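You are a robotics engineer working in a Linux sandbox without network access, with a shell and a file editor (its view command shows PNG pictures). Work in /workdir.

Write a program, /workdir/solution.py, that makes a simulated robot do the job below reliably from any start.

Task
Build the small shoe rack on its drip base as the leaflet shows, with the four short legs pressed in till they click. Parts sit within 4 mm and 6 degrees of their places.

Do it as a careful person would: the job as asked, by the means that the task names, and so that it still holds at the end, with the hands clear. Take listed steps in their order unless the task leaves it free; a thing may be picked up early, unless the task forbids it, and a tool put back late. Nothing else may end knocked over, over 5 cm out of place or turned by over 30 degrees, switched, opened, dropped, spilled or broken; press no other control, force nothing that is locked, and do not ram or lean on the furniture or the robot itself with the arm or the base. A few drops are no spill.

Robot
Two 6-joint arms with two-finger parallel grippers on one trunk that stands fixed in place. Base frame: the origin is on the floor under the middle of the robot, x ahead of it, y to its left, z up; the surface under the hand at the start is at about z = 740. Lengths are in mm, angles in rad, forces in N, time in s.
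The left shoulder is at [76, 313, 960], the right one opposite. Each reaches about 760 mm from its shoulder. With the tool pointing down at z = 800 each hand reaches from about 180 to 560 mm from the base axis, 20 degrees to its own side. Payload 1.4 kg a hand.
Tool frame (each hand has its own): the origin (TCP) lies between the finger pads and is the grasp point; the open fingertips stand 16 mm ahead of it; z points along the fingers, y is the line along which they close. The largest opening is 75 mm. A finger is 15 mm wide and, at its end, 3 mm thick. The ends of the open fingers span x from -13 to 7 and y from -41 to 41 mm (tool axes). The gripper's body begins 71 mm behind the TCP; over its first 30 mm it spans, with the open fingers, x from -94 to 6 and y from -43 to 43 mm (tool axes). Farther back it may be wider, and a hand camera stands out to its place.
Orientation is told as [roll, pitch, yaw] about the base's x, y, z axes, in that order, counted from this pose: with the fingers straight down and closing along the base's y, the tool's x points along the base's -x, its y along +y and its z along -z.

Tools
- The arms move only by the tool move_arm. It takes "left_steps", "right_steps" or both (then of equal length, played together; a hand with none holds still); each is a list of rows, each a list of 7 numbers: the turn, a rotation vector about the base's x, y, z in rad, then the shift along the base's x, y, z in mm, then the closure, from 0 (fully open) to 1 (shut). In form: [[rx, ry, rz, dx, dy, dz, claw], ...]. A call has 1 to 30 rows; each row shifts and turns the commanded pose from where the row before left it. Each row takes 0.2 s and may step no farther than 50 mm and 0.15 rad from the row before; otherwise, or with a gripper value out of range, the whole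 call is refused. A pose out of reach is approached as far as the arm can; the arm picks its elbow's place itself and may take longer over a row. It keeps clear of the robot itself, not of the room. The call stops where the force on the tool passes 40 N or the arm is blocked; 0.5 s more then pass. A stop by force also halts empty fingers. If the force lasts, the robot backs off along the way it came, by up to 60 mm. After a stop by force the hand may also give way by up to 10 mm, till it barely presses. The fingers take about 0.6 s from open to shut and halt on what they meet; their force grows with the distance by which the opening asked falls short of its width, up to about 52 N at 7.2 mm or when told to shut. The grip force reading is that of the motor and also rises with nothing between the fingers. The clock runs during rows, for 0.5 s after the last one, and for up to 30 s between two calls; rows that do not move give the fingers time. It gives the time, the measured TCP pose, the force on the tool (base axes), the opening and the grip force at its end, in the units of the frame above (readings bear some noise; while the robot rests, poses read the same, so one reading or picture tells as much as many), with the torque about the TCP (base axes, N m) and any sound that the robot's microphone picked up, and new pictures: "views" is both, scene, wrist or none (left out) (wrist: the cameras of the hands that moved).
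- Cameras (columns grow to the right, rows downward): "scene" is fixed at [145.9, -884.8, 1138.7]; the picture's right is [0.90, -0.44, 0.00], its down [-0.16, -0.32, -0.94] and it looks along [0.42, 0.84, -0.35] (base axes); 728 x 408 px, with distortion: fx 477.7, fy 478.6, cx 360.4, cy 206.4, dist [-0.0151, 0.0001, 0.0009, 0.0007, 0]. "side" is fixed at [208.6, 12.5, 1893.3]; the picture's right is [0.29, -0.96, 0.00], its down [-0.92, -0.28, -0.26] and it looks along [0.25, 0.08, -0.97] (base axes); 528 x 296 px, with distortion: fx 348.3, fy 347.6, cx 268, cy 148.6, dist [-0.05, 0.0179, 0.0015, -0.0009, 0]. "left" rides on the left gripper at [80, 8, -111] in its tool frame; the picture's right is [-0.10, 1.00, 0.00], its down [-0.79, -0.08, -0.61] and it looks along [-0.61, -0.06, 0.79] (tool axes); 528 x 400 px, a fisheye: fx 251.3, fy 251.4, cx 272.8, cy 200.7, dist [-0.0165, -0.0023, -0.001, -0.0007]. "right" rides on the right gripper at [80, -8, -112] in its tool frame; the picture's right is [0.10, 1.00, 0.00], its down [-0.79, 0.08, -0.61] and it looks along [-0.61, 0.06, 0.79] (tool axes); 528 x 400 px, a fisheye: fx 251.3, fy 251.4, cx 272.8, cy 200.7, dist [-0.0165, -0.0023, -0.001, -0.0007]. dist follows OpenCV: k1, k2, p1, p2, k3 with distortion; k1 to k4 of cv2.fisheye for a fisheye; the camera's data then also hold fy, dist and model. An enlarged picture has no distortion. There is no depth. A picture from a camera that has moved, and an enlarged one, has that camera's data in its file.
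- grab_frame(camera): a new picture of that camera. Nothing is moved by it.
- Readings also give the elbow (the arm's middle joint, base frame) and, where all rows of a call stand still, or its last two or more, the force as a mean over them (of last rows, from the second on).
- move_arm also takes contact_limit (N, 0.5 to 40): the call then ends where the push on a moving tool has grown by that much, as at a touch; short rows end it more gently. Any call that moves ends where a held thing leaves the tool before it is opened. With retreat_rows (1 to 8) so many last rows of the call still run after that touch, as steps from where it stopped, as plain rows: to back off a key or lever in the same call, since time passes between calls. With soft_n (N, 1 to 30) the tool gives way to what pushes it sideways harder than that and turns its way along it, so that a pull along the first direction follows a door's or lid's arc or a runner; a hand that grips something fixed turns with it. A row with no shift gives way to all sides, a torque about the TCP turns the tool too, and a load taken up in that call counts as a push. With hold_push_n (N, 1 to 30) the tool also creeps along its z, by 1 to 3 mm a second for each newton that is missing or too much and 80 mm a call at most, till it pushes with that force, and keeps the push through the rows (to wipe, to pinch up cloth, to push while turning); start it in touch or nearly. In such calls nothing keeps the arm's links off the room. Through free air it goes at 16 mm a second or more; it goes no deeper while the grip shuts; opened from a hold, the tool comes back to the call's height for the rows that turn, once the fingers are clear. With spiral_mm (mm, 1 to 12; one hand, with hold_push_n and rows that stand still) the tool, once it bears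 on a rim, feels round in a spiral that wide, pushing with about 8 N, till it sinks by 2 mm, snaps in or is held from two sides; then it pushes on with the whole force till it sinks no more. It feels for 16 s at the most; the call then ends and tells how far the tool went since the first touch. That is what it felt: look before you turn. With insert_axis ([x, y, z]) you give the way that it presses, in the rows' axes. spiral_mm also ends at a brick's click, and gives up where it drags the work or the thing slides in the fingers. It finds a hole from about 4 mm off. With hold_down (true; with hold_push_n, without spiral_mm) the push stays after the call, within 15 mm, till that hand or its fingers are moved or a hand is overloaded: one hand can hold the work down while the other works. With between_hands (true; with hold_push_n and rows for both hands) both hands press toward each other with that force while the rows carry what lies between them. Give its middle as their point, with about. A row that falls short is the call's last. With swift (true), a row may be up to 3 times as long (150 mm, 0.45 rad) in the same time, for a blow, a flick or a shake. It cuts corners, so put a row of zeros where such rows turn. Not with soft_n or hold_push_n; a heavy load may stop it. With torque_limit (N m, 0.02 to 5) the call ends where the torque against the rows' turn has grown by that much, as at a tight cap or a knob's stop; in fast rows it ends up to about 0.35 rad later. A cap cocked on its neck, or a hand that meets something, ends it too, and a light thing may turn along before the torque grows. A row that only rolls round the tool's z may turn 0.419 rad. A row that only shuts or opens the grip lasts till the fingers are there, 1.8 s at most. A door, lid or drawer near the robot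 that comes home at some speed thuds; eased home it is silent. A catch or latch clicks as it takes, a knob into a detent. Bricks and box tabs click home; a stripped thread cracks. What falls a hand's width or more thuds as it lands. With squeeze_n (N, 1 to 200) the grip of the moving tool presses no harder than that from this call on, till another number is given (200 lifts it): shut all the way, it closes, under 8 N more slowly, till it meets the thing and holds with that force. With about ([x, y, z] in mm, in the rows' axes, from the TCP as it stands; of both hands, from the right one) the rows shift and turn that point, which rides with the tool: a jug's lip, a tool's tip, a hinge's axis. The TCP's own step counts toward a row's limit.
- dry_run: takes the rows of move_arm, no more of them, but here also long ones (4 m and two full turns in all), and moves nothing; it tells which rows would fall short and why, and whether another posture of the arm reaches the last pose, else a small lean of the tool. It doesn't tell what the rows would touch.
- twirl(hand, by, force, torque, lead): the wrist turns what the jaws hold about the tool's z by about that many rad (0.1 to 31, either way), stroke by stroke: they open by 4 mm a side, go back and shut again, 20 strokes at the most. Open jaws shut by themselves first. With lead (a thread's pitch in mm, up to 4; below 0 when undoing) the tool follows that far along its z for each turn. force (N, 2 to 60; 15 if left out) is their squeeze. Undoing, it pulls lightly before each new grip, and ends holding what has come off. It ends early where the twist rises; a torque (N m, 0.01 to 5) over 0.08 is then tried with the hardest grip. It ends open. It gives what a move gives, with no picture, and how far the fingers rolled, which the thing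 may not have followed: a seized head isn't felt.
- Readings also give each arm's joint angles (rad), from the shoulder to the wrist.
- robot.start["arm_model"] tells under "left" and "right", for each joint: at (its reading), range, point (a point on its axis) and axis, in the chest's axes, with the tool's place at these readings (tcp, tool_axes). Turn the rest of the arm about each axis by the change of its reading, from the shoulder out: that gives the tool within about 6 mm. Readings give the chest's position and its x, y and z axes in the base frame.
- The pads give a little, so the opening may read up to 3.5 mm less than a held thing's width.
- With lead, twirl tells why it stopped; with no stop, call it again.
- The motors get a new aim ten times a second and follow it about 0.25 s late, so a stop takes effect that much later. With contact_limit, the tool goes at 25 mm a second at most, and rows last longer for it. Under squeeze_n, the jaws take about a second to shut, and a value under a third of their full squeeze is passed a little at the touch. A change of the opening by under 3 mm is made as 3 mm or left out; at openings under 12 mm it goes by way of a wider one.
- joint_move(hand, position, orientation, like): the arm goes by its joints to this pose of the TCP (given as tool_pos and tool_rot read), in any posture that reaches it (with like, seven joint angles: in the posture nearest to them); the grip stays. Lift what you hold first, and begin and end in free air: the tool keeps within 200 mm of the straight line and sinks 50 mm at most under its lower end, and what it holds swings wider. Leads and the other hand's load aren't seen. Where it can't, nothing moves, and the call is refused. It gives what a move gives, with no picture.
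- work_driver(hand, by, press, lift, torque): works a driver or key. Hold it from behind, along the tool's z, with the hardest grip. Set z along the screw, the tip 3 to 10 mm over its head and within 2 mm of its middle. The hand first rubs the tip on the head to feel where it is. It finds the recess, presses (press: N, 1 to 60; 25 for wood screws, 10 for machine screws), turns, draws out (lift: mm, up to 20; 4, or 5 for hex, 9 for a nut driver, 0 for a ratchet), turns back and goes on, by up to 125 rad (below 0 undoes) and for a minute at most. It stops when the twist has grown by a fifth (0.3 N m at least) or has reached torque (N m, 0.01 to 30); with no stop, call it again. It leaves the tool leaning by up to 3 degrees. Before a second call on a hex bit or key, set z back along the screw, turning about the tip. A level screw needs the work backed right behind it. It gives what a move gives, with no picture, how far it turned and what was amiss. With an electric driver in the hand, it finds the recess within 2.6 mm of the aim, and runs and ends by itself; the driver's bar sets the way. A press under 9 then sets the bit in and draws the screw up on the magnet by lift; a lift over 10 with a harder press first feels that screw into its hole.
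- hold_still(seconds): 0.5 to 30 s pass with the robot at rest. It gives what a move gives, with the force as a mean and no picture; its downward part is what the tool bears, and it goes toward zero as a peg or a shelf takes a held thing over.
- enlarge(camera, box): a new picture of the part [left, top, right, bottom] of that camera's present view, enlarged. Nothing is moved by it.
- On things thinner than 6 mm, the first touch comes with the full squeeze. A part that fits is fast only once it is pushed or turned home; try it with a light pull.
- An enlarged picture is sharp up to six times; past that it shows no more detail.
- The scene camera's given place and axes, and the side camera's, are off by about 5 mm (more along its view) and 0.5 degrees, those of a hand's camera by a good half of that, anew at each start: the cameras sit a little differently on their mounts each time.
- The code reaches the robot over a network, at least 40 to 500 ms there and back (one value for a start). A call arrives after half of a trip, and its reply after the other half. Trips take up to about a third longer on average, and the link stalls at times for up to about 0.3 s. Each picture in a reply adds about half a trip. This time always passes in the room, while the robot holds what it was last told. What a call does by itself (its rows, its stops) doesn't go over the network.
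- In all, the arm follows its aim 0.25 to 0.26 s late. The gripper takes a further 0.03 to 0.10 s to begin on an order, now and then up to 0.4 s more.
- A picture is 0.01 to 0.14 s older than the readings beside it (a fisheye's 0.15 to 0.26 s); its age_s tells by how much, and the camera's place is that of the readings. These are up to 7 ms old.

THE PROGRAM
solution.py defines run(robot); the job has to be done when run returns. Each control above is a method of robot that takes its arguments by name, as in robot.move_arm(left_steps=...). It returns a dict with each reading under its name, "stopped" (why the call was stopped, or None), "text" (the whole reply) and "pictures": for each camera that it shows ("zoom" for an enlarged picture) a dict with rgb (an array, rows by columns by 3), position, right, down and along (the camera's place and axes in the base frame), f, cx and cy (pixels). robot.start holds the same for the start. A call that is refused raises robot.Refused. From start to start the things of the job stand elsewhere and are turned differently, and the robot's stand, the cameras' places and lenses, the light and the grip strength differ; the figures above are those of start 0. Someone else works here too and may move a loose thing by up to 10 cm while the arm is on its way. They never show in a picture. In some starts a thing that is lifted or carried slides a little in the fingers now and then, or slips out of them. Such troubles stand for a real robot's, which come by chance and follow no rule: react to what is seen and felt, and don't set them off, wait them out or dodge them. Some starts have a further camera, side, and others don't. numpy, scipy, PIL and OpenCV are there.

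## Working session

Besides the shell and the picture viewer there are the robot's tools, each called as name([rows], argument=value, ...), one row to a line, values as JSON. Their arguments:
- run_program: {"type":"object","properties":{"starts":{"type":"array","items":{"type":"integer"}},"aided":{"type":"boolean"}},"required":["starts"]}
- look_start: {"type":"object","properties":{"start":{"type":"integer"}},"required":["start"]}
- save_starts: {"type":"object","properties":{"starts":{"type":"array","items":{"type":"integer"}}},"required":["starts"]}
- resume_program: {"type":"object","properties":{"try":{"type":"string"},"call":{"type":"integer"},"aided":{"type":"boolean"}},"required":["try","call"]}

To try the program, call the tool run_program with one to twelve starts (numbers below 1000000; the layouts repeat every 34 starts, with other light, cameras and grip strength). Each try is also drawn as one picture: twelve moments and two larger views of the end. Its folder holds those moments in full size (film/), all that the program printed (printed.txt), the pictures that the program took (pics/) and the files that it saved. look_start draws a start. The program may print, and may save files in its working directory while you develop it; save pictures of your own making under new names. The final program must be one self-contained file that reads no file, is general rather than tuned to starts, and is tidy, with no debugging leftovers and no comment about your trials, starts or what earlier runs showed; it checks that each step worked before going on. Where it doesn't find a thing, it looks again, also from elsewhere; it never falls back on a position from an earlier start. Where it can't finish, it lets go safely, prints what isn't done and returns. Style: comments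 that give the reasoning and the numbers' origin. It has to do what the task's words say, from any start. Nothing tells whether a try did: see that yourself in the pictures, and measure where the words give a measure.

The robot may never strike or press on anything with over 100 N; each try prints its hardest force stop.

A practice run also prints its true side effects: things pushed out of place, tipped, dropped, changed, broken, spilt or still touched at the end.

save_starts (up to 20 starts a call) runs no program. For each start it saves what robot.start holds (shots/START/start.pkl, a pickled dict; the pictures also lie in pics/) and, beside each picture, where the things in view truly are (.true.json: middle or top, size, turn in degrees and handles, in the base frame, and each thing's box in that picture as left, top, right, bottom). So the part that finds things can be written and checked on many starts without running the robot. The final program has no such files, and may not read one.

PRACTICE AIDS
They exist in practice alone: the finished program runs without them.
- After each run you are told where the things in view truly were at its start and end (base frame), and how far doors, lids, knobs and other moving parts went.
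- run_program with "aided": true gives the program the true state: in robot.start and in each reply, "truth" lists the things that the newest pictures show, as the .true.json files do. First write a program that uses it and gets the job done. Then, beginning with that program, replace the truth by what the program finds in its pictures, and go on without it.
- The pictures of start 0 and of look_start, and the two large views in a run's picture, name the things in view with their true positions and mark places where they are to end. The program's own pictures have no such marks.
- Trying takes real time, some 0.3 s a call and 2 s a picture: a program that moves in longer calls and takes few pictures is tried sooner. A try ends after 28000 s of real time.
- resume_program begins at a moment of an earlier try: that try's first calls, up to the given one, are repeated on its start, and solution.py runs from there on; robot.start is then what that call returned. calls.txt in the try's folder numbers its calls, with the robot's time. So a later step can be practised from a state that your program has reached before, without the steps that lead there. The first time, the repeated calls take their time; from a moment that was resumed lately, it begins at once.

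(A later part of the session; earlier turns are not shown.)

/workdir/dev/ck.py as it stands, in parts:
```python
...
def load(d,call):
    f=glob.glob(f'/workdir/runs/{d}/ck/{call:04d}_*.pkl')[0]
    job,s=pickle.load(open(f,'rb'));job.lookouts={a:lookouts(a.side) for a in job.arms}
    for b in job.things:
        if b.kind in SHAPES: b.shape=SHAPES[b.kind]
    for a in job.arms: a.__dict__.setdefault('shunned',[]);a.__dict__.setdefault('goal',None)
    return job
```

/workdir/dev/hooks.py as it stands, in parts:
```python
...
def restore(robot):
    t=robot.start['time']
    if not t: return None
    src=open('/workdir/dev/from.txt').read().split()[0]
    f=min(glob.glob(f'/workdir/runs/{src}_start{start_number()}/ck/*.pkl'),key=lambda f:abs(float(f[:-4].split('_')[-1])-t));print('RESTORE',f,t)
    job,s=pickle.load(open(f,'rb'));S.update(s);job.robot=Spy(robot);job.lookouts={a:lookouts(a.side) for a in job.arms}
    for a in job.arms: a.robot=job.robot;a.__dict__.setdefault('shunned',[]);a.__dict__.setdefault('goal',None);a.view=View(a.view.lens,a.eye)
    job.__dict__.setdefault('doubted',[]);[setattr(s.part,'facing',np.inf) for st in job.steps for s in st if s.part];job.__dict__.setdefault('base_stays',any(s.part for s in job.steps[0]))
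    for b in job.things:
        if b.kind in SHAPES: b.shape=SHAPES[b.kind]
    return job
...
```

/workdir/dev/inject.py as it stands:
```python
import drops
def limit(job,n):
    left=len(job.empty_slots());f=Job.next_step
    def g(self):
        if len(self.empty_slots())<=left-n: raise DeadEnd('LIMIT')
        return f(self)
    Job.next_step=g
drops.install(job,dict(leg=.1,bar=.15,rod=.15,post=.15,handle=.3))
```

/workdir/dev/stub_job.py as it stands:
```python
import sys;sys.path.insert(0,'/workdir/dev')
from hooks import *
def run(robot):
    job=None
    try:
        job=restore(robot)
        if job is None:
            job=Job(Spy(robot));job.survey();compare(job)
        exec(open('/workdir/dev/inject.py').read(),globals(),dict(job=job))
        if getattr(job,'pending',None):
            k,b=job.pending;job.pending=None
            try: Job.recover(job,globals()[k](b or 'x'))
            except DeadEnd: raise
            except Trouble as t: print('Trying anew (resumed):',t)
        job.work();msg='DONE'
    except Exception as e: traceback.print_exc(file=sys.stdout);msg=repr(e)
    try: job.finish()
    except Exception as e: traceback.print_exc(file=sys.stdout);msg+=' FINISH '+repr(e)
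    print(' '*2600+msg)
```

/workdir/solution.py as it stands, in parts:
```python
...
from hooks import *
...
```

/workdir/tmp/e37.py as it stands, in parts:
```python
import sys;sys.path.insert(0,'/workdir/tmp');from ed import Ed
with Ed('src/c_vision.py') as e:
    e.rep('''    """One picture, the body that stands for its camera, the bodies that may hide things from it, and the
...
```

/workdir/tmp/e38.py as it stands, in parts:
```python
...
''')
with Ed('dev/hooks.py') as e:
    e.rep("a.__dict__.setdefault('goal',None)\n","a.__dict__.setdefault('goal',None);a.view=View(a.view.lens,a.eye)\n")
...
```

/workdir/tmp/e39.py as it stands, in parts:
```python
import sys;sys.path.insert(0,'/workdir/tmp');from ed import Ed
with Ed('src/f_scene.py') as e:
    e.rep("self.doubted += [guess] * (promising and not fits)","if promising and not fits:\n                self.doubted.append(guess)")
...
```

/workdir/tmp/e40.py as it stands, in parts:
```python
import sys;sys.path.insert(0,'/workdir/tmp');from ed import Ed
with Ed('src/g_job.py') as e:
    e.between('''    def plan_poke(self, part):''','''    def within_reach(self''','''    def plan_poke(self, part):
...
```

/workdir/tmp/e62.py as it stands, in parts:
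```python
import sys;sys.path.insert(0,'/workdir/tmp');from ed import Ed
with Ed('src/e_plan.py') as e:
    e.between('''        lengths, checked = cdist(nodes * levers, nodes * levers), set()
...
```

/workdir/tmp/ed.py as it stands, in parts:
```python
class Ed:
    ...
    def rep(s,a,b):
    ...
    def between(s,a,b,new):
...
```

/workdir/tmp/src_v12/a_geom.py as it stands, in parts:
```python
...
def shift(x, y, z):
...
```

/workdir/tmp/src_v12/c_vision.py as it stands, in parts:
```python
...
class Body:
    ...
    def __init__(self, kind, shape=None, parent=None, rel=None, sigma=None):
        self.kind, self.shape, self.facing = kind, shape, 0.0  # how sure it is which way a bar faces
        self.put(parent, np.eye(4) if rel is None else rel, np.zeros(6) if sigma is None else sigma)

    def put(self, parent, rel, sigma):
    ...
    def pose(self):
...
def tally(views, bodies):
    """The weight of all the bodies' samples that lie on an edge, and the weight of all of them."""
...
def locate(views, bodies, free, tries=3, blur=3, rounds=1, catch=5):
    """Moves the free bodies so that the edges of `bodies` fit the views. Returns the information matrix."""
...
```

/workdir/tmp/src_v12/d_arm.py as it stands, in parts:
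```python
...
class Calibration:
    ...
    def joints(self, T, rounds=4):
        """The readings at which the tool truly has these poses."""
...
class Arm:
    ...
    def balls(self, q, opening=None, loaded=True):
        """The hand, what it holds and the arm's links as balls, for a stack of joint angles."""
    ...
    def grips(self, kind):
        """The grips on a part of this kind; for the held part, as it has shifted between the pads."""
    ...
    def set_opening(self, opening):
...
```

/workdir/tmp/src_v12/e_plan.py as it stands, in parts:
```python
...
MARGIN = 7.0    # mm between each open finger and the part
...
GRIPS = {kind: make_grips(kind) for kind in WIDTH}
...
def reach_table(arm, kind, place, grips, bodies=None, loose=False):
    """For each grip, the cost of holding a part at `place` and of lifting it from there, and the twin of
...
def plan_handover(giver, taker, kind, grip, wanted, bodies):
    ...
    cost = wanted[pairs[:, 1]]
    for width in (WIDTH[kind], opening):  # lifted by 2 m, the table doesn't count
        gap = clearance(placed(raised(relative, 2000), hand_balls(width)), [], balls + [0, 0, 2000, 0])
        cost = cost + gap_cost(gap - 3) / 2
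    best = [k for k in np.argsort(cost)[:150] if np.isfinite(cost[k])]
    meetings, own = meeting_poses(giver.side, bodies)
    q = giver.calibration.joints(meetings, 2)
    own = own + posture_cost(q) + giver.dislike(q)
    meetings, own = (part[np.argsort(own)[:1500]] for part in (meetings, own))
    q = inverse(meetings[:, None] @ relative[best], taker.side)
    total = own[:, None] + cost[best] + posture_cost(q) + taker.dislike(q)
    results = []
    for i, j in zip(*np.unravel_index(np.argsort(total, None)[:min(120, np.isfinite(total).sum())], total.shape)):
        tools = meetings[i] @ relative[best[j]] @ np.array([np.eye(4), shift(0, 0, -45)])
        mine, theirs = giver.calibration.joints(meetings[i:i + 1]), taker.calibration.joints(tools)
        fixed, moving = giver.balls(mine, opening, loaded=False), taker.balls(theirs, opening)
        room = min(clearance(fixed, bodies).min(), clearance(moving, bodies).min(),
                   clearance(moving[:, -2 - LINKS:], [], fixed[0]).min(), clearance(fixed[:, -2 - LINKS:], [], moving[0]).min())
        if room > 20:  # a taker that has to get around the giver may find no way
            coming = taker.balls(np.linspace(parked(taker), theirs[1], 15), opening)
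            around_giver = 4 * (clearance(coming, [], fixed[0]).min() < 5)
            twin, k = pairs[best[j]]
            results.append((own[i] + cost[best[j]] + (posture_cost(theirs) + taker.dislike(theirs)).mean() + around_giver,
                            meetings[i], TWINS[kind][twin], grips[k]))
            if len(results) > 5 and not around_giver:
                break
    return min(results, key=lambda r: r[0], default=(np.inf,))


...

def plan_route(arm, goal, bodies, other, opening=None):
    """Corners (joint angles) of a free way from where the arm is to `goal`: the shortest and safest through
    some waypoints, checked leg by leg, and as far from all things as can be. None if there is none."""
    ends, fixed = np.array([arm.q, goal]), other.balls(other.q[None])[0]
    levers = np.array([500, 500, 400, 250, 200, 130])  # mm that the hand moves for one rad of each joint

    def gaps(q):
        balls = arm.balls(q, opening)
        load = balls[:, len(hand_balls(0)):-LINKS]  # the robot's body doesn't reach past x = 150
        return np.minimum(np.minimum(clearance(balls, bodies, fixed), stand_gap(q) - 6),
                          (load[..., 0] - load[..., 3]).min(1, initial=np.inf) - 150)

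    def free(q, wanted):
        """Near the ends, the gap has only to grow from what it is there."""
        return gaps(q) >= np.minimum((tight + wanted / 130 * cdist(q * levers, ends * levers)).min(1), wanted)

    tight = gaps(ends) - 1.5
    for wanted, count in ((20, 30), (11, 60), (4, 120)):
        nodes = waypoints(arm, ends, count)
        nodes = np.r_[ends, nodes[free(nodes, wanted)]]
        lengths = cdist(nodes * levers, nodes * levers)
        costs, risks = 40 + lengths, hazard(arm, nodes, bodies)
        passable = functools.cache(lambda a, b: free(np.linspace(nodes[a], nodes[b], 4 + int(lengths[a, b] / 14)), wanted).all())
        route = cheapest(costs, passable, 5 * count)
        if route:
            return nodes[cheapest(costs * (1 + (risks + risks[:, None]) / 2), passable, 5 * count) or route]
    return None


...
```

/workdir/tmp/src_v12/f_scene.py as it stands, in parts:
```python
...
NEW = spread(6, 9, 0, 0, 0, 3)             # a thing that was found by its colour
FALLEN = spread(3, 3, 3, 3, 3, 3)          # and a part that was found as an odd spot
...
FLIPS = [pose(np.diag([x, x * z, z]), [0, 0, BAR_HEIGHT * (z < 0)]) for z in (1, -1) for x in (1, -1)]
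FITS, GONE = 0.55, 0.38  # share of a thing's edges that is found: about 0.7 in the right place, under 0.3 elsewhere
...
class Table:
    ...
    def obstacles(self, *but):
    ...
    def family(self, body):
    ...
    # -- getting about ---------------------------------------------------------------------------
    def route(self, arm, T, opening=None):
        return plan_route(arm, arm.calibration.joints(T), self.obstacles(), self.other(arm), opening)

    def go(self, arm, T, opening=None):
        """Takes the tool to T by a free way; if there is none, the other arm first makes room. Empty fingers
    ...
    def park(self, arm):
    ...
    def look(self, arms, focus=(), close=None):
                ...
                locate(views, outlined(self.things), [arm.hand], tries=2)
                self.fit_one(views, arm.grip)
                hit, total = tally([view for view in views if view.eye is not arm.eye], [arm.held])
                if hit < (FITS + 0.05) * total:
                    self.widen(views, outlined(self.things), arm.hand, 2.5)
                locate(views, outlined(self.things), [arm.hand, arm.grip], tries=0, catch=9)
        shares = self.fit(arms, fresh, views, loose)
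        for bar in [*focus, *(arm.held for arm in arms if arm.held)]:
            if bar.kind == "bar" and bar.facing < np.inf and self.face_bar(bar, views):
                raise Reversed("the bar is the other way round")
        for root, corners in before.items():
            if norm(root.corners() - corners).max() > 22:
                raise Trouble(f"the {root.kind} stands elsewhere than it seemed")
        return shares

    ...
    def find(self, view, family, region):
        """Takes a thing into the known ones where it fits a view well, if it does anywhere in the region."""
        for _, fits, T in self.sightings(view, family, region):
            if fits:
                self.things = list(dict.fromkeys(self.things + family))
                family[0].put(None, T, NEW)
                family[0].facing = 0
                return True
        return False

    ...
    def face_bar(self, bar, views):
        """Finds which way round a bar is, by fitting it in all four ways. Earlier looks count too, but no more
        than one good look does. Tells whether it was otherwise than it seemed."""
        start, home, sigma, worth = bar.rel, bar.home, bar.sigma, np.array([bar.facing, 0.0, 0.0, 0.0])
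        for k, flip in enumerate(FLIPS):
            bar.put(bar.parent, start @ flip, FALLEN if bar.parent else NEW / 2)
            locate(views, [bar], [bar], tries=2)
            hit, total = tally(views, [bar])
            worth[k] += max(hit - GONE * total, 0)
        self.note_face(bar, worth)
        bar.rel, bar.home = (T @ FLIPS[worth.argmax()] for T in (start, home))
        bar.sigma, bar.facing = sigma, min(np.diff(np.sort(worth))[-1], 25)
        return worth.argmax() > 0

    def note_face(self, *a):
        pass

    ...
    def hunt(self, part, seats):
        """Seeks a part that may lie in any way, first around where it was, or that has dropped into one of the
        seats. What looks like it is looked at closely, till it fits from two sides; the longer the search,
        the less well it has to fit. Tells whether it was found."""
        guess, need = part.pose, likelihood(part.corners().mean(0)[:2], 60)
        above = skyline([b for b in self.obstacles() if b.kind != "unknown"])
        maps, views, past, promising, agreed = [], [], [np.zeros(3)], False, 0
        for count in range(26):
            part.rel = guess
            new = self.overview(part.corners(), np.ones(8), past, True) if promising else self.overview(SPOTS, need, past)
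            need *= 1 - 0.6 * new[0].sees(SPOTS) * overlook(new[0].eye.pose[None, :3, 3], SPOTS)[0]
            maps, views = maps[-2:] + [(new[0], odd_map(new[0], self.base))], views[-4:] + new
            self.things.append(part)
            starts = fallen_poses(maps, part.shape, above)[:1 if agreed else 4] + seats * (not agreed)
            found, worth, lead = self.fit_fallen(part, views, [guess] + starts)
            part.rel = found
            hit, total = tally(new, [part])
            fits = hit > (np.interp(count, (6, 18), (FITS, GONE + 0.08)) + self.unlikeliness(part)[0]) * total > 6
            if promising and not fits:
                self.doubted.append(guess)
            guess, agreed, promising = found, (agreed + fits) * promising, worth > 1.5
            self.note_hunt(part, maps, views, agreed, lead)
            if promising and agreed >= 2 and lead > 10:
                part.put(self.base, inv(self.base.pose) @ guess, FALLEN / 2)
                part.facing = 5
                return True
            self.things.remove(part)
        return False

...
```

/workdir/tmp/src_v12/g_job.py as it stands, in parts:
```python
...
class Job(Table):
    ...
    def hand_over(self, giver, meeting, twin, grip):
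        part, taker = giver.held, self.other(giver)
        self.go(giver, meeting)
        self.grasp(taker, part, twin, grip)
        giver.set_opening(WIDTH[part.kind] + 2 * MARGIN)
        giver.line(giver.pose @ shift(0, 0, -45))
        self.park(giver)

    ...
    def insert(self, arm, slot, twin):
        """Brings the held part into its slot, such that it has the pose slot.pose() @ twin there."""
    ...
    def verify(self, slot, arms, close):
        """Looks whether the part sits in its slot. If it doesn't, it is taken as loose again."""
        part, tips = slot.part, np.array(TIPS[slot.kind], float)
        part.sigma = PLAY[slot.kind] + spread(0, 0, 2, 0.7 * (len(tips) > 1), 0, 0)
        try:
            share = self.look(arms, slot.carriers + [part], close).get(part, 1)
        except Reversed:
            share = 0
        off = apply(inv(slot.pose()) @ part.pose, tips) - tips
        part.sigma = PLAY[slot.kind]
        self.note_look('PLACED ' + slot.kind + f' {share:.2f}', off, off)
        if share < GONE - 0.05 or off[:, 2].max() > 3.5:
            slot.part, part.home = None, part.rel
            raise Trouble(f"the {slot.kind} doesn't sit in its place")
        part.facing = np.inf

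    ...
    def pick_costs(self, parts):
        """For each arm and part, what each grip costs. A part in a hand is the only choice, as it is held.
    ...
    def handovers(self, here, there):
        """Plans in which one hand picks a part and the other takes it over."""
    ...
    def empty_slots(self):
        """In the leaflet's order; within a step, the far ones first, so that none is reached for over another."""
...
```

```bash
cd /workdir && grep -n "plan_route" src/*.py dev/*.py | cut -c1-160; grep -n "note_face\|face_bar" dev/hooks.py | cut -c1-200; sed -n 85,100p dev/hooks.py | cut -c1-260
cat > tmp/e70.py <<'E'
import sys;sys.path.insert(0,'/workdir/tmp')
from ed import Ed
with Ed('src/c_vision.py') as e:
    e.rep('''        self.kind, self.shape, self.facing = kind, shape, 0.0  # how sure it is which way a bar faces
''','''        self.kind, self.shape, self.facing = kind, shape, [0.0]  # for a bar, the evidence for each way round
''')
with Ed('src/f_scene.py') as e:
    e.rep('''if bar.kind == "bar" and bar.facing < np.inf and self.face_bar''','''if bar.kind == "bar" and len(bar.facing) > 1 and self.face_bar''')
    e.rep('''                family[0].facing = 0
''','''                family[0].facing = [0, 0]  # only a fall turns a bar upside down
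''')
    e.between('''        """Finds which way round a bar is, by fitting''','''    def note_face''','''        """Finds which way round a bar is, by fitting it in each way that it may be. Earlier looks count too, but
        no more than one good look does. Tells whether it was otherwise than it seemed."""
        start, home, sigma, worth = bar.rel, bar.home, bar.sigma, np.array(bar.facing, float)
        for k in range(len(worth)):
            bar.put(bar.parent, start @ FLIPS[k], FALLEN if bar.parent else NEW / 2)
            locate(views, [bar], [bar], tries=2)
            hit, total = tally(views, [bar])
            worth[k] += max(hit - GONE * total, 0)
        self.note_face(bar, worth)
        best = worth.argmax()
        bar.rel, bar.home, bar.sigma = start @ FLIPS[best], home @ FLIPS[best], sigma
        bar.facing = np.maximum(worth[np.arange(len(worth)) ^ best] - worth[best], -25)  # two flips give a third
        return best > 0

''')
    e.rep("part.facing = 5","part.facing = [0, -5, -5, -5]")
    e.rep('''        return plan_route(arm, arm.calibration.joints(T), self.obstacles(), self.other(arm), opening)
''','''        return plan_route(arm, arm.calibration.joints(T), self.obstacles(), other.balls(q[None])[0], opening)
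''')
    e.rep('''    def route(self, arm, T, opening=None):
''','''    def route(self, arm, T, opening=None, beside=None):
        """A way to T, with the other hand where it is or at the pose `beside`."""
        other = self.other(arm)
        q = other.q if beside is None else other.calibration.joints(beside)
''')
with Ed('src/e_plan.py') as e:
    e.rep('def plan_route(arm, goal, bodies, other, opening=None):','def plan_route(arm, goal, bodies, fixed, opening=None):')
    e.rep('''checked leg by leg, and as far from all things as can be. None if there is none."""
    ends, fixed = np.array([arm.q, goal]), other.balls(other.q[None])[0]
''','''checked leg by leg, and as far from the bodies and the fixed balls as can be. None if there is none."""
    ends = np.array([arm.q, goal])
''')
    e.rep('''    results = []
    for i, j in zip(*np.unravel_index(np.argsort(total, None)[:min(120, np.isfinite(total).sum())], total.shape)):
''','''    order, results = np.argsort(total, None)[:np.isfinite(total).sum()], []
    ranks = np.unique(np.geomspace(1, 1e5, 600).astype(int)) - 1  # all of the best, ever fewer of the rest
    for i, j in zip(*np.unravel_index(order[ranks[ranks < len(order)]], total.shape)):
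        if len(results) > 5 and total[i, j] > min(r[0] for r in results) - 1:
            break
''')
    e.rep('''            if len(results) > 5 and not around_giver:
                break
''','')
with Ed('src/g_job.py') as e:
    e.rep("part.facing = np.inf","part.facing = [0]")
    e.rep('''        part, taker = giver.held, self.other(giver)
        self.go(giver, meeting)
''','''        part, taker, opening = giver.held, self.other(giver), WIDTH[giver.held.kind] + 2 * MARGIN
        gate = meeting @ giver.grip.rel @ part.rel @ twin @ grip @ shift(0, 0, -45)
        if self.route(taker, gate, opening, meeting) is None:  # it couldn't get around the giver, so it goes first
            if self.route(taker, gate, opening) is None:
                self.park(giver)
            self.go(taker, gate, opening)
        self.go(giver, meeting)
''')
    e.rep('''        giver.set_opening(WIDTH[part.kind] + 2 * MARGIN)
        giver.line''','''        giver.set_opening(opening)
        giver.line''')
with Ed('dev/hooks.py') as e:
    e.rep("[setattr(s.part,'facing',np.inf) for st in job.steps for s in st if s.part]","[setattr(b,'facing',[0] if b.facing==np.inf else [0,-b.facing,-b.facing,-b.facing][:2 if b.parent is None else 4]) for b in job.things+sum(job.lost,[]) if np.isscalar(b.facing)]")
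E
python3 tmp/e70.py; export OMP_NUM_THREADS=1 OPENBLAS_NUM_THREADS=1; cat > tmp/t71.py <<'E'
import sys;sys.path.insert(0,'/workdir/dev')
from ck import *
import time
for call in (199,212):
    job=load('045_start20',call)
    slot=job.empty_slots()[0]
    kind='bar';grips,liking=GRIPS[kind]
    astray=job.astray()
    here=job.pick_costs(astray)
    there = {arm: reach_table(arm, kind, slot.pose(), arm.grips(kind), job.obstacles(*astray))[0] + liking for arm in job.arms}
    t=time.time();plans=job.handovers(here,there);print(time.time()-t)
    for c,arm,part,k,h in plans:
        print(round(c,1),arm.side,k,h and h[0][:3,3],h and h[0][:3,2].round(2),h and h[2][:3,3],h and h[2][:3,2].round(2))
        if h and arm.held:
            taker=job.other(arm);gate = h[0] @ arm.grip.rel @ part.rel @ h[1] @ h[2] @ shift(0, 0, -45)
            print(job.route(taker,gate,36,h[0]) is not None, taker.calibration.joints(gate).round(2))
E
python3 tmp/t71.py
```

```text
src/e_plan.py:264:def plan_route(arm, goal, bodies, other, opening=None):
src/f_scene.py:67:        return plan_route(arm, arm.calibration.joints(T), self.obstacles(), self.other(arm), opening)
dev/t53.py:13:    plan_route.__globals__['hazard']=lambda arm,q,b:np.zeros(len(q))
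111:Table.note_face=lambda self,bar,w:print('      FACE',bar.parent.kind if bar.parent else None,np.round(w),flush=True)
    for a,rep,v in keep: a.robot=r;a.reply=rep;a.view=v
    print(f"CHECKPOINT call {S['calls']} t {S['t']} pics {S['pics']} cpu {time.process_time():.0f}",flush=True)
def restore(robot):
    t=robot.start['time']
    if not t: return None
    src=open('/workdir/dev/from.txt').read().split()[0]
    f=min(glob.glob(f'/workdir/runs/{src}_start{start_number()}/ck/*.pkl'),key=lambda f:abs(float(f[:-4].split('_')[-1])-t));print('RESTORE',f,t)
    job,s=pickle.load(open(f,'rb'));S.update(s);job.robot=Spy(robot);job.lookouts={a:lookouts(a.side) for a in job.arms}
    for a in job.arms: a.robot=job.robot;a.__dict__.setdefault('shunned',[]);a.__dict__.setdefault('goal',None);a.view=View(a.view.lens,a.eye)
    job.__dict__.setdefault('doubted',[]);[setattr(s.part,'facing',np.inf) for st in job.steps for s in st if s.part];job.__dict__.setdefault('base_stays',any(s.part for s in job.steps[0]))
    for b in job.things:
        if b.kind in SHAPES: b.shape=SHAPES[b.kind]
    return job
@hook(Job,'next_step')
def _(f,self,*a,**k):
    checkpoint(self);return f(self,*a,**k)
2.285489559173584
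21.7 right 206 [420.   0. 900.] [ 0.26  0.   -0.97] [ 0. 20. 27.] [ 0.    0.64 -0.77]
21.6 right 188 [420.   0. 900.] [ 0.13  0.22 -0.97] [ 0. 20. 27.] [ 0.    0.64 -0.77]
22.6 right 170 [420.   0. 980.] [ 0.18  0.18 -0.97] [ 0. 20. 27.] [ 0.    0.64 -0.77]
39.4 right 207 [420.   0. 900.] [ 0.26  0.   -0.97] [ 0. 20. 27.] [ 0.    0.64 -0.77]
inf right 189 [] [] [] []
inf right 152 [420.   0. 980.] [ 0.18  0.18 -0.97] [ 0. 20. 27.] [ 0.    0.64 -0.77]
inf right 171 [] [] [] []
22.9 right 208 [420.   0. 900.] [ 0.13  0.22 -0.97] [  0. -20.  27.] [ 0.    0.87 -0.5 ]
0.0986943244934082
inf right 188 [420.   0. 900.] [ 0.93  0.25 -0.26] [ 0.  0. 27.] [ 0.    0.34 -0.94]
True [-0.5   0.86  0.78  1.6  -0.03  1.98]
```

```bash
cd /workdir && python3 - <<'E'
import sys;sys.path.insert(0,'/workdir/tmp')
from ed import Ed
with Ed('src/e_plan.py') as e:
    e.rep('''    meetings, own = (part[np.argsort(own)[:1500]] for part in (meetings, own))
''','''    easy = np.argsort(own)[:min(225000 // max(len(best), 1), np.isfinite(own).sum())]  # as many as memory allows
    meetings, own = meetings[easy], own[easy]
''')
E
export OMP_NUM_THREADS=1 OPENBLAS_NUM_THREADS=1; python3 tmp/t71.py; cat src/c_vision.py | sed -n '/^def odd_map/,$p'
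```

```text
1.7419092655181885
18.1 right 206 [420.   0. 900.] [ 1.  0. -0.] [ 0. 20. 27.] [ 0.    0.64 -0.77]
19.0 right 188 [420.   0. 900.] [ 1.  0. -0.] [ 0. 20. 27.] [ 0.    0.64 -0.77]
22.6 right 170 [420.   0. 980.] [ 0.18  0.18 -0.97] [ 0. 20. 27.] [ 0.    0.64 -0.77]
35.9 right 207 [420.   0. 900.] [ 1.  0. -0.] [ 0. 20. 27.] [ 0.    0.64 -0.77]
inf right 189 [] [] [] []
49.8 right 152 [ 420.    0. 1060.] [ 0.22  0.13 -0.97] [ 0. 20. 27.] [ 0.    0.64 -0.77]
inf right 171 [] [] [] []
22.9 right 208 [420.   0. 900.] [ 0.13  0.22 -0.97] [  0. -20.  27.] [ 0.    0.87 -0.5 ]
0.11737585067749023
17.0 right 188 [420.   0. 900.] [ 1.  0. -0.] [ 0. 20. 27.] [ 0.    0.64 -0.77]
True [-0.69  0.8   0.88  1.49  0.47  1.95]
def odd_map(view, base):
    """For every second pixel: +1 where something shows that is neither wood nor base, -1 where they show,
    and 0 where a known part or an arm does. Anything wider than a part, like the floor, counts as -1."""
    bright, cool = view.bright[::2, ::2], view.cool[::2, ::2]
    pixels = 2 * np.indices(cool.shape)[::-1].reshape(2, -1).T
    points, eye = view.table_points(pixels), view.eye.pose[:3, 3]
    covered = hidden(eye, points, [b for b in view.screens() if b.kind not in ("base", "holder")])
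    free = (view.shows(100 * view.rays(pixels), pixels) & ~covered).reshape(cool.shape)
    tray = free & hidden(eye, points, [base]).reshape(cool.shape)
    shade, blue = (np.median(tone[tray]) if tray.sum() > 300 else usual for tone, usual in ((bright, -0.35), (cool, 0.6)))
    unlike_base = np.maximum(ramp(abs(cool - blue), 0.06, 0.12), ramp(bright - shade, 0.5, 0.8))
    odd = cv2.medianBlur(np.minimum(ramp(cool, 0.12, 0.28), unlike_base).astype(np.float32), 3)
    odd = cv2.morphologyEx(odd, cv2.MORPH_TOPHAT, cv2.getStructuringElement(cv2.MORPH_ELLIPSE, (31, 31)))
    return (2 * odd - 1) * cv2.erode(free.astype(np.float32), np.ones((3, 3)))


def skyline(bodies):
    """Gives, for points (n x m x 3), how high they are above the table and the bodies' bounds under them."""
    def cells(points):
        return ((points[..., :2] - WHOLE_TABLE[0]) / CELL).astype(np.float32)

    tops = np.zeros(cells(WHOLE_TABLE[1]).astype(int)[::-1], np.float32)
    for corners in sorted((body.corners() for body in bodies), key=lambda corners: corners[:, 2].max()):
        cv2.fillConvexPoly(tops, cv2.convexHull(cells(corners)).astype(np.int32), corners[:, 2].max() - TABLE)
    tops = cv2.dilate(tops, np.ones((5, 5)))
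    return lambda points: points[..., 2] - TABLE - cv2.remap(tops, cells(points), None, cv2.INTER_NEAREST)


def fallen_poses(maps, shape, above):
    """Poses, the best first, at which a part would fill the odd spots in these (view, odd map) pairs, and
    wouldn't float over the skyline `above`.

    Many poses, lying on a side or tilted a little, are tried on the odd spots' rays; the best of them
    are then improved by random steps.
    """
    rng, middle, size = np.random.default_rng(len(maps)), (shape.low + shape.high) / 2, norm(shape.high - shape.low) / 2
    inside = rng.uniform(shape.low, shape.high, (6000, 3))
    inside = np.c_[evenly(inside[shape.distance(inside) < -2.5], 28) - middle, np.zeros(28)]

    def score(poses):
        points, votes = placed(poses, inside)[..., :3], 0
        for view, odd in maps:
            pixels = view.pixels(apply(inv(view.eye.pose), points)) / 2
            votes += cv2.remap(odd, pixels.astype(np.float32), None, cv2.INTER_LINEAR).mean(1)
        balls = placed(poses, shape.balls - np.r_[middle, 0])
        height, floating = (balls[..., 2] - balls[..., 3]).min(1) - TABLE, (above(balls) - balls[..., 3]).min(1)
        return votes / len(maps) - 0.0004 * height - 0.02 * np.maximum(floating, 0) - 0.05 * np.maximum(-height - 2, 0)

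    spots = [np.zeros((0, 3))]
    for view, odd in maps:
        pixels, eye = 2 * np.argwhere(odd > 0.5)[:, ::-1], view.eye.pose[:3, 3]
        floor = view.table_points(pixels)
        floor = floor[floor[:, 2] < TABLE + 2]
        if len(floor):
            floor = rng.choice(floor, (200, 1000))
            heights = 3 + rng.exponential(rng.choice([15, 120], (200, 1000, 1)))
            points = floor + (eye - floor) * heights / (eye[2] - TABLE)
            over_table = ((points[..., :2] > WHOLE_TABLE[0]) & (points[..., :2] < WHOLE_TABLE[1])).all(2)
            spots.append(points[over_table & (above(points) < 40) & (norm(points - eye) < 600)][:30000 // len(maps)])
    spots = np.concatenate(spots)
    if len(spots) < 300:
        return []
    n, poses = len(spots), np.tile(np.eye(4), (len(spots), 1, 1))
    tilts = rng.normal(size=(n, 3)) * rng.choice([0.02, 0.3], (n, 1))
    sides = rng.choice(Rotation.create_group("O").as_matrix(), n)
    poses[:, :3, :3] = turn(np.outer(rng.uniform(0, 2 * np.pi, n), EZ)) @ turn(tilts) @ sides
    poses[:, :3, 3] = spots - np.einsum("nij,nj->ni", poses[:, :3, :3], rng.choice(inside[:, :3], n))
    poses = poses[np.argsort(-np.concatenate([score(part) for part in np.array_split(poses, 6)]))[:300]]
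    for step in np.geomspace(12, 1.5, 12):
        steps = rng.normal(size=(len(poses), 20, 6)) * step * rng.random((len(poses), 20, 6)) * np.repeat([1, 1.5 / size], 3)
        steps[:, 0] = 0
        tries = moved(np.repeat(poses, 20, 0), steps.reshape(-1, 6))
        scores = score(tries).reshape(-1, 20)
        poses = tries[20 * np.arange(len(poses)) + scores.argmax(1)]
    order, results = np.argsort(-scores.max(1))[:(scores.max(1) > 0.1).sum()], []
    while len(order) and len(results) < 4:
        results.append(poses[order[0]] @ shift(*-middle))
        points = placed(poses[order], inside)[..., :3]
        order = order[cdist(points[0], points.reshape(-1, 3)).min(0).reshape(len(order), -1).max(1) > 12]
    return results
```

```bash
cd /workdir && sed -i 's/^drops.install.*$/#&/' dev/inject.py && cat dev/inject.py | tail -2; cmp solution.py dev/stub_job.py; cat tmp/dig.sh; df -h /workdir | tail -1; du -sh runs
```

```text
    Job.next_step=g
#drops.install(job,dict(leg=.1,bar=.15,rod=.15,post=.15,handle=.3))
for d in "$@"; do echo "#### $d"; grep -E "^==|Trying anew|PLACED|INSPECT|hunt|!! [^h]|Error|DONE|While|These" runs/$d/printed.txt | sed -E 's/ +/ /g' | cut -c1-${W:-140} | uniq -c | sed -E 's/^ +1 //'; done
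/dev/vda        252G   16G   66G  20% /
14G	runs
```

run_program(starts=[14,16,41,42,44,47,51,52,53,54], aided=true)

```text
start 14: the program ran to its end; ended at 1591 s after 693 calls; force stops 0; side effects: none; picture: runs/046_start14/film.png
truly, at the start (base frame, mm): drip base middle [617.0, -41.0, 754.0], turned -76.0 degrees; long post middle [576.0, 370.0, 811.0], turned -93.0 degrees; long post middle [574.0, 323.0, 811.0], turned -93.0 degrees; long post middle [571.0, 276.0, 811.0], turned -93.0 degrees; long post middle [568.0, 230.0, 811.0], turned -93.0 degrees; side bar middle [379.0, 105.0, 762.0], turned 3.0 degrees; side bar middle [386.0, -166.0, 762.0], turned -163.0 degrees; shelf rod middle [501.0, -327.0, 763.0], turned -2.0 degrees; shelf rod middle [499.0, -365.0, 763.0], turned -2.0 degrees; shelf rod middle [498.0, -403.0, 763.0], turned -2.0 degrees; side bar middle [447.0, 75.0, 762.0], turned -175.0 degrees; side bar middle [448.0, -155.0, 762.0], turned 0.0 degrees; shelf rod middle [496.0, -441.0, 763.0], turned -2.0 degrees; shelf rod middle [495.0, -479.0, 763.0], turned -2.0 degrees; shelf rod middle [493.0, -517.0, 763.0], turned -2.0 degrees; hoop handle middle [447.0, 307.0, 784.0], turned -3.0 degrees
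truly, at the end (base frame, mm): drip base middle [617.0, -41.0, 754.0], turned -76.0 degrees; long post middle [587.0, -209.0, 877.0], turned -105.0 degrees; long post middle [512.0, 92.0, 877.0], turned -120.0 degrees; long post middle [647.0, 127.0, 877.0], turned -106.0 degrees; long post middle [723.0, -174.0, 877.0], turned -137.0 degrees; side bar middle [655.0, -192.0, 944.0], turned 104.0 degrees; side bar middle [579.0, 109.0, 810.0], turned -76.0 degrees; shelf rod middle [656.0, -31.0, 817.0], turned 104.0 degrees; shelf rod middle [617.0, -41.0, 817.0], turned 104.0 degrees; shelf rod middle [617.0, -42.0, 951.0], turned 104.0 degrees; side bar middle [655.0, -191.0, 810.0], turned 104.0 degrees; side bar middle [580.0, 109.0, 944.0], turned -76.0 degrees; shelf rod middle [579.0, -53.0, 951.0], turned 104.0 degrees; shelf rod middle [579.0, -51.0, 817.0], turned 104.0 degrees; shelf rod middle [656.0, -30.0, 951.0], turned 104.0 degrees; hoop handle middle [655.0, -191.0, 984.0], turned -76.0 degrees
                                                                                                                                                                                                                                                                                                                                                                                                                                                                                                                                                                                                                                                                                                                                                                                                                                                                                                                                                                                                                                                                                                                                                                                                                                                                                                                                                                                                                       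                                                                                                                                                                                                                                                                                                                                                                                                                                                                                                                                                                                                                                                                                                                                                                                                                                                                                                                                                                                                                                                                                                                                                                        DONE

start 16: the program ran to its end; ended at 1647 s after 698 calls; force stops 0; side effects: none; picture: runs/046_start16/film.png
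truly, at the start (base frame, mm): drip base middle [605.0, -75.0, 754.0], turned -91.0 degrees; long post middle [614.0, 413.0, 811.0], turned -87.0 degrees; long post middle [617.0, 366.0, 811.0], turned -87.0 degrees; long post middle [619.0, 320.0, 811.0], turned -87.0 degrees; long post middle [622.0, 273.0, 811.0], turned -87.0 degrees; side bar middle [291.0, -159.0, 762.0], turned 180.0 degrees; side bar middle [345.0, -148.0, 762.0], turned 175.0 degrees; shelf rod middle [517.0, -322.0, 763.0], turned -8.0 degrees; shelf rod middle [511.0, -359.0, 763.0], turned -8.0 degrees; shelf rod middle [506.0, -397.0, 763.0], turned -8.0 degrees; side bar middle [379.0, 121.0, 762.0], turned -159.0 degrees; side bar middle [451.0, -131.0, 762.0], turned -13.0 degrees; shelf rod middle [500.0, -435.0, 763.0], turned -8.0 degrees; shelf rod middle [495.0, -472.0, 763.0], turned -8.0 degrees; shelf rod middle [490.0, -510.0, 763.0], turned -8.0 degrees; hoop handle middle [493.0, 336.0, 784.0], turned 3.0 degrees
truly, at the end (base frame, mm): drip base middle [605.0, -75.0, 754.0], turned -91.0 degrees; long post middle [533.0, -228.0, 877.0], turned -121.0 degrees; long post middle [678.0, 79.0, 877.0], turned -107.0 degrees; long post middle [673.0, -231.0, 877.0], turned 178.0 degrees; long post middle [538.0, 82.0, 877.0], turned -106.0 degrees; side bar middle [608.0, 80.0, 810.0], turned -91.0 degrees; side bar middle [603.0, -230.0, 810.0], turned 89.0 degrees; shelf rod middle [606.0, -76.0, 817.0], turned 89.0 degrees; shelf rod middle [646.0, -75.0, 817.0], turned 89.0 degrees; shelf rod middle [606.0, -74.0, 951.0], turned 89.0 degrees; side bar middle [608.0, 81.0, 944.0], turned -91.0 degrees; side bar middle [603.0, -230.0, 944.0], turned 89.0 degrees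; shelf rod middle [566.0, -75.0, 951.0], turned 89.0 degrees; shelf rod middle [565.0, -75.0, 817.0], turned 89.0 degrees; shelf rod middle [645.0, -77.0, 951.0], turned 89.0 degrees; hoop handle middle [608.0, 80.0, 984.0], turned -91.0 degrees
                                                                                                                                                                                                                                                                                                                                                                                                                                                                                                                                                                                                                                                                                                                                                                                                                                                                                                                                                                                                                                                                                                                                                                                                                                                                                                                                                                                                                                                                                                                                                                                                                                                                                                                                                                                                                                                                                                                                                                                                                                                                                                                                                                                                                                         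                                                                                                                                                                                                                                                                                                                                                      DONE

start 41: the program ran to its end; ended at 1912 s after 786 calls; force stops 0; side effects: none; picture: runs/046_start41/film.png
truly, at the start (base frame, mm): drip base middle [626.0, 29.0, 754.0], turned 84.0 degrees; long post middle [607.0, 430.0, 811.0], turned -81.0 degrees; long post middle [614.0, 384.0, 811.0], turned -81.0 degrees; long post middle [621.0, 338.0, 811.0], turned -81.0 degrees; long post middle [628.0, 292.0, 811.0], turned -81.0 degrees; side bar middle [459.0, 35.0, 762.0], turned -9.0 degrees; side bar middle [317.0, -106.0, 762.0], turned 168.0 degrees; shelf rod middle [530.0, -274.0, 763.0], turned 12.0 degrees; shelf rod middle [538.0, -311.0, 763.0], turned 12.0 degrees; shelf rod middle [546.0, -348.0, 763.0], turned 12.0 degrees; side bar middle [371.0, 253.0, 762.0], turned -180.0 degrees; side bar middle [392.0, -88.0, 762.0], turned 12.0 degrees; shelf rod middle [554.0, -386.0, 763.0], turned 12.0 degrees; shelf rod middle [561.0, -423.0, 763.0], turned 12.0 degrees; shelf rod middle [569.0, -460.0, 763.0], turned 12.0 degrees; hoop handle middle [494.0, 342.0, 784.0], turned 9.0 degrees
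truly, at the end (base frame, mm): drip base middle [626.0, 28.0, 754.0], turned 84.0 degrees; long post middle [681.0, -133.0, 877.0], turned 159.0 degrees; long post middle [712.0, 176.0, 877.0], turned -96.0 degrees; long post middle [541.0, -119.0, 877.0], turned -125.0 degrees; long post middle [572.0, 190.0, 877.0], turned -96.0 degrees; side bar middle [611.0, -126.0, 944.0], turned 84.0 degrees; side bar middle [642.0, 183.0, 810.0], turned -96.0 degrees; shelf rod middle [666.0, 23.0, 817.0], turned 84.0 degrees; shelf rod middle [627.0, 27.0, 817.0], turned 84.0 degrees; shelf rod middle [626.0, 28.0, 951.0], turned 84.0 degrees; side bar middle [611.0, -126.0, 810.0], turned 84.0 degrees; side bar middle [642.0, 183.0, 944.0], turned -96.0 degrees; shelf rod middle [587.0, 31.0, 951.0], turned 84.0 degrees; shelf rod middle [586.0, 32.0, 817.0], turned 84.0 degrees; shelf rod middle [666.0, 23.0, 951.0], turned 84.0 degrees; hoop handle middle [642.0, 183.0, 984.0], turned 84.0 degrees
                                                                                                                                                                                                                                                                                                                                                                                                                                                                                                                                                                                                                                                                                                                                                                                                                                                                                                                                                                                                                                                                                                                                                                                                                                                                                                                                                                                                                                           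                                                                                                                                                                                                                                                                                                                                                                                                                                                                                                                                                                                                                                                                                                                                                                                                                                                                                                                                                                                                                                                                                                                                                    DONE

start 42: the program ran to its end; ended at 1532 s after 623 calls; force stops 0; side effects: none; picture: runs/046_start42/film.png
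truly, at the start (base frame, mm): drip base middle [437.0, 27.0, 754.0], turned 90.0 degrees; long post middle [547.0, 464.0, 811.0], turned -90.0 degrees; long post middle [547.0, 417.0, 811.0], turned -90.0 degrees; long post middle [547.0, 370.0, 811.0], turned -90.0 degrees; long post middle [546.0, 324.0, 811.0], turned -90.0 degrees; side bar middle [278.0, 167.0, 762.0], turned 159.0 degrees; side bar middle [225.0, -42.0, 762.0], turned 178.0 degrees; shelf rod middle [387.0, -206.0, 763.0], turned -10.0 degrees; shelf rod middle [381.0, -244.0, 763.0], turned -10.0 degrees; shelf rod middle [374.0, -281.0, 763.0], turned -10.0 degrees; side bar middle [459.0, 250.0, 762.0], turned -91.0 degrees; side bar middle [289.0, -25.0, 762.0], turned -4.0 degrees; shelf rod middle [367.0, -318.0, 763.0], turned -10.0 degrees; shelf rod middle [361.0, -356.0, 763.0], turned -10.0 degrees; shelf rod middle [354.0, -393.0, 763.0], turned -10.0 degrees; hoop handle middle [422.0, 394.0, 784.0], turned 0.0 degrees
truly, at the end (base frame, mm): drip base middle [438.0, 27.0, 754.0], turned 90.0 degrees; long post middle [508.0, -128.0, 877.0], turned -149.0 degrees; long post middle [507.0, 183.0, 877.0], turned -120.0 degrees; long post middle [368.0, -128.0, 877.0], turned -164.0 degrees; long post middle [367.0, 182.0, 877.0], turned -104.0 degrees; side bar middle [438.0, -128.0, 810.0], turned 90.0 degrees; side bar middle [437.0, 183.0, 944.0], turned -90.0 degrees; shelf rod middle [438.0, 27.0, 817.0], turned 90.0 degrees; shelf rod middle [478.0, 27.0, 817.0], turned 90.0 degrees; shelf rod middle [438.0, 27.0, 951.0], turned 90.0 degrees; side bar middle [437.0, 182.0, 810.0], turned -90.0 degrees; side bar middle [438.0, -128.0, 944.0], turned 90.0 degrees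; shelf rod middle [398.0, 26.0, 951.0], turned 90.0 degrees; shelf rod middle [398.0, 27.0, 817.0], turned 90.0 degrees; shelf rod middle [477.0, 29.0, 951.0], turned 90.0 degrees; hoop handle middle [437.0, 182.0, 984.0], turned -90.0 degrees
                                                                                                                                                                                                                                                                                                                                                                                                                                                                                                                                                                                                                                                                                                                                                                                                                                                                                                                                                                                                                                                                                                                                                                                                                                                                                                                                                                                                                                                                                                                                                                                                                                                                                                                                                                                                                                                                                                                                                                                                                                                                                                                                                                                                                                           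                                                                                                                                                                                                                                                                                                                                                    DONE

start 44: the program ran to its end; ended at 1985 s after 733 calls; force stops 0; side effects: none; picture: runs/046_start44/film.png
truly, at the start (base frame, mm): drip base middle [532.0, -26.0, 754.0], turned -96.0 degrees; long post middle [549.0, 406.0, 811.0], turned -80.0 degrees; long post middle [557.0, 360.0, 811.0], turned -80.0 degrees; long post middle [565.0, 314.0, 811.0], turned -80.0 degrees; long post middle [573.0, 268.0, 811.0], turned -80.0 degrees; side bar middle [306.0, 14.0, 762.0], turned -1.0 degrees; side bar middle [290.0, -195.0, 762.0], turned -172.0 degrees; shelf rod middle [544.0, -290.0, 763.0], turned 0.0 degrees; shelf rod middle [544.0, -328.0, 763.0], turned 0.0 degrees; shelf rod middle [544.0, -366.0, 763.0], turned 0.0 degrees; side bar middle [357.0, 78.0, 762.0], turned 174.0 degrees; side bar middle [362.0, -125.0, 762.0], turned -11.0 degrees; shelf rod middle [544.0, -404.0, 763.0], turned 0.0 degrees; shelf rod middle [543.0, -442.0, 763.0], turned 0.0 degrees; shelf rod middle [543.0, -480.0, 763.0], turned 0.0 degrees; hoop handle middle [438.0, 316.0, 784.0], turned 10.0 degrees
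truly, at the end (base frame, mm): drip base middle [532.0, -26.0, 754.0], turned -96.0 degrees; long post middle [587.0, -188.0, 877.0], turned -109.0 degrees; long post middle [478.0, 135.0, 877.0], turned -110.0 degrees; long post middle [448.0, -174.0, 877.0], turned -126.0 degrees; long post middle [617.0, 121.0, 877.0], turned -95.0 degrees; side bar middle [547.0, 128.0, 944.0], turned -96.0 degrees; side bar middle [548.0, 128.0, 810.0], turned -96.0 degrees; shelf rod middle [572.0, -31.0, 817.0], turned 84.0 degrees; shelf rod middle [532.0, -27.0, 817.0], turned 84.0 degrees; shelf rod middle [532.0, -28.0, 951.0], turned 85.0 degrees; side bar middle [517.0, -181.0, 810.0], turned 84.0 degrees; side bar middle [518.0, -181.0, 944.0], turned 85.0 degrees; shelf rod middle [493.0, -22.0, 951.0], turned 84.0 degrees; shelf rod middle [492.0, -23.0, 817.0], turned 84.0 degrees; shelf rod middle [572.0, -30.0, 951.0], turned 84.0 degrees; hoop handle middle [547.0, 128.0, 984.0], turned 84.0 degrees
                                                                                                                                                                                                                                                                                                                                                                                                                                                                                                                                                                                                                                                                                                                                                                                                                                                                                                                                                                                                                                                                                                                                                                                                                                                                                                                                                                                                                                 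                                                                                                                                                                                                                                                                                                                                                                                                                                                                                                                                                                                                                                                                                                                                                                                                                                                                                                                                                                                                                                                                                                                                                              DONE

start 47: the program ran to its end; ended at 2055 s after 917 calls; force stops 1, the hardest at 40 N; side effects: none; picture: runs/046_start47/film.png
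truly, at the start (base frame, mm): drip base middle [574.0, -21.0, 754.0], turned 87.0 degrees; long post middle [487.0, 445.0, 811.0], turned -90.0 degrees; long post middle [487.0, 398.0, 811.0], turned -90.0 degrees; long post middle [487.0, 351.0, 811.0], turned -90.0 degrees; long post middle [487.0, 305.0, 811.0], turned -90.0 degrees; side bar middle [398.0, -7.0, 762.0], turned 6.0 degrees; side bar middle [274.0, -171.0, 762.0], turned 177.0 degrees; shelf rod middle [554.0, -270.0, 763.0], turned 7.0 degrees; shelf rod middle [559.0, -308.0, 763.0], turned 7.0 degrees; shelf rod middle [563.0, -345.0, 763.0], turned 7.0 degrees; side bar middle [367.0, 165.0, 762.0], turned 144.0 degrees; side bar middle [342.0, -121.0, 762.0], turned 0.0 degrees; shelf rod middle [568.0, -383.0, 763.0], turned 7.0 degrees; shelf rod middle [573.0, -421.0, 763.0], turned 7.0 degrees; shelf rod middle [577.0, -459.0, 763.0], turned 7.0 degrees; hoop handle middle [362.0, 374.0, 784.0], turned 0.0 degrees
truly, at the end (base frame, mm): drip base middle [537.0, -35.0, 754.0], turned 79.0 degrees; long post middle [637.0, 103.0, 877.0], turned -132.0 degrees; long post middle [438.0, -173.0, 877.0], turned -161.0 degrees; long post middle [499.0, 131.0, 877.0], turned -116.0 degrees; long post middle [576.0, -201.0, 877.0], turned -146.0 degrees; side bar middle [568.0, 117.0, 944.0], turned -101.0 degrees; side bar middle [568.0, 117.0, 810.0], turned -101.0 degrees; shelf rod middle [576.0, -44.0, 817.0], turned 79.0 degrees; shelf rod middle [537.0, -36.0, 817.0], turned 79.0 degrees; shelf rod middle [538.0, -37.0, 951.0], turned 79.0 degrees; side bar middle [507.0, -187.0, 810.0], turned 79.0 degrees; side bar middle [507.0, -187.0, 944.0], turned 79.0 degrees; shelf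 rod middle [498.0, -29.0, 951.0], turned 79.0 degrees; shelf rod middle [498.0, -27.0, 817.0], turned 79.0 degrees; shelf rod middle [576.0, -44.0, 951.0], turned 79.0 degrees; hoop handle middle [507.0, -187.0, 984.0], turned -101.0 degrees
                                                                                                                                                                                                                                                                                                                                                                                                                                                                                                                                                                                                                                                                                                                                                                                                                                                                                                                                                                                                                                                                                                                                                                                                                                                                                                                                                                                                                                                                                                                                                                                                                                                                                                                                                                                                                                                                                                                                                                                                                                                                                                                                                                                                                                             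                                                                                                                                                                                                                                                                                                                                                  DONE

start 51: the program ran to its end; ended at 1689 s after 683 calls; force stops 0; side effects: none; picture: runs/046_start51/film.png
truly, at the start (base frame, mm): drip base middle [557.0, 34.0, 754.0], turned -90.0 degrees; long post middle [578.0, 503.0, 811.0], turned -65.0 degrees; long post middle [598.0, 460.0, 811.0], turned -65.0 degrees; long post middle [618.0, 418.0, 811.0], turned -65.0 degrees; long post middle [638.0, 376.0, 811.0], turned -65.0 degrees; side bar middle [250.0, -21.0, 762.0], turned -179.0 degrees; side bar middle [302.0, -66.0, 762.0], turned 176.0 degrees; shelf rod middle [526.0, -242.0, 763.0], turned 21.0 degrees; shelf rod middle [539.0, -278.0, 763.0], turned 21.0 degrees; shelf rod middle [553.0, -313.0, 763.0], turned 21.0 degrees; side bar middle [407.0, 127.0, 762.0], turned -176.0 degrees; side bar middle [366.0, -64.0, 762.0], turned -2.0 degrees; shelf rod middle [566.0, -349.0, 763.0], turned 21.0 degrees; shelf rod middle [579.0, -384.0, 763.0], turned 21.0 degrees; shelf rod middle [593.0, -420.0, 763.0], turned 21.0 degrees; hoop handle middle [495.0, 386.0, 784.0], turned 25.0 degrees
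truly, at the end (base frame, mm): drip base middle [558.0, 33.0, 754.0], turned -90.0 degrees; long post middle [629.0, 188.0, 877.0], turned -105.0 degrees; long post middle [489.0, 189.0, 877.0], turned -91.0 degrees; long post middle [487.0, -121.0, 877.0], turned -121.0 degrees; long post middle [627.0, -122.0, 877.0], turned -135.0 degrees; side bar middle [559.0, 189.0, 944.0], turned -90.0 degrees; side bar middle [557.0, -122.0, 810.0], turned 90.0 degrees; shelf rod middle [598.0, 33.0, 817.0], turned 90.0 degrees; shelf rod middle [558.0, 33.0, 817.0], turned 90.0 degrees; shelf rod middle [558.0, 34.0, 951.0], turned 90.0 degrees; side bar middle [559.0, 189.0, 810.0], turned -90.0 degrees; side bar middle [557.0, -122.0, 944.0], turned 90.0 degrees; shelf rod middle [518.0, 35.0, 951.0], turned 90.0 degrees; shelf rod middle [518.0, 33.0, 817.0], turned 90.0 degrees; shelf rod middle [598.0, 34.0, 951.0], turned 90.0 degrees; hoop handle middle [559.0, 189.0, 984.0], turned 90.0 degrees
                                                                                                                                                                                                                                                                                                                                                                                                                                                                                                                                                                                                                                                                                                                                                                                                                                                                                                                                                                                                                                                                                                                                                                                                                                                                                                                                                                                                                                        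                                                                                                                                                                                                                                                                                                                                                                                                                                                                                                                                                                                                                                                                                                                                                                                                                                                                                                                                                                                                                                                                                                                                                       DONE

start 52: the program ran to its end; ended at 1431 s after 622 calls; force stops 0; side effects: none; picture: runs/046_start52/film.png
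truly, at the start (base frame, mm): drip base middle [474.0, 41.0, 754.0], turned -89.0 degrees; long post middle [488.0, 460.0, 811.0], turned -110.0 degrees; long post middle [472.0, 416.0, 811.0], turned -110.0 degrees; long post middle [455.0, 373.0, 811.0], turned -110.0 degrees; long post middle [439.0, 329.0, 811.0], turned -110.0 degrees; side bar middle [219.0, 142.0, 762.0], turned -13.0 degrees; side bar middle [240.0, -65.0, 762.0], turned -174.0 degrees; shelf rod middle [362.0, -227.0, 763.0], turned 4.0 degrees; shelf rod middle [364.0, -265.0, 763.0], turned 4.0 degrees; shelf rod middle [367.0, -303.0, 763.0], turned 4.0 degrees; side bar middle [310.0, 168.0, 762.0], turned -165.0 degrees; side bar middle [311.0, -87.0, 762.0], turned 12.0 degrees; shelf rod middle [369.0, -341.0, 763.0], turned 4.0 degrees; shelf rod middle [372.0, -379.0, 763.0], turned 4.0 degrees; shelf rod middle [374.0, -417.0, 763.0], turned 4.0 degrees; hoop handle middle [346.0, 438.0, 784.0], turned -20.0 degrees
truly, at the end (base frame, mm): drip base middle [475.0, 41.0, 754.0], turned -89.0 degrees; long post middle [401.0, 194.0, 877.0], turned -149.0 degrees; long post middle [408.0, -116.0, 877.0], turned -178.0 degrees; long post middle [541.0, 198.0, 877.0], turned -134.0 degrees; long post middle [548.0, -113.0, 877.0], turned -164.0 degrees; side bar middle [471.0, 196.0, 944.0], turned -89.0 degrees; side bar middle [471.0, 196.0, 810.0], turned -89.0 degrees; shelf rod middle [515.0, 40.0, 951.0], turned 91.0 degrees; shelf rod middle [435.0, 40.0, 817.0], turned 91.0 degrees; shelf rod middle [435.0, 40.0, 951.0], turned 91.0 degrees; side bar middle [478.0, -114.0, 810.0], turned 91.0 degrees; side bar middle [478.0, -115.0, 944.0], turned 91.0 degrees; shelf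 rod middle [475.0, 42.0, 951.0], turned 91.0 degrees; shelf rod middle [515.0, 43.0, 817.0], turned 91.0 degrees; shelf rod middle [475.0, 41.0, 817.0], turned 91.0 degrees; hoop handle middle [471.0, 196.0, 984.0], turned -89.0 degrees
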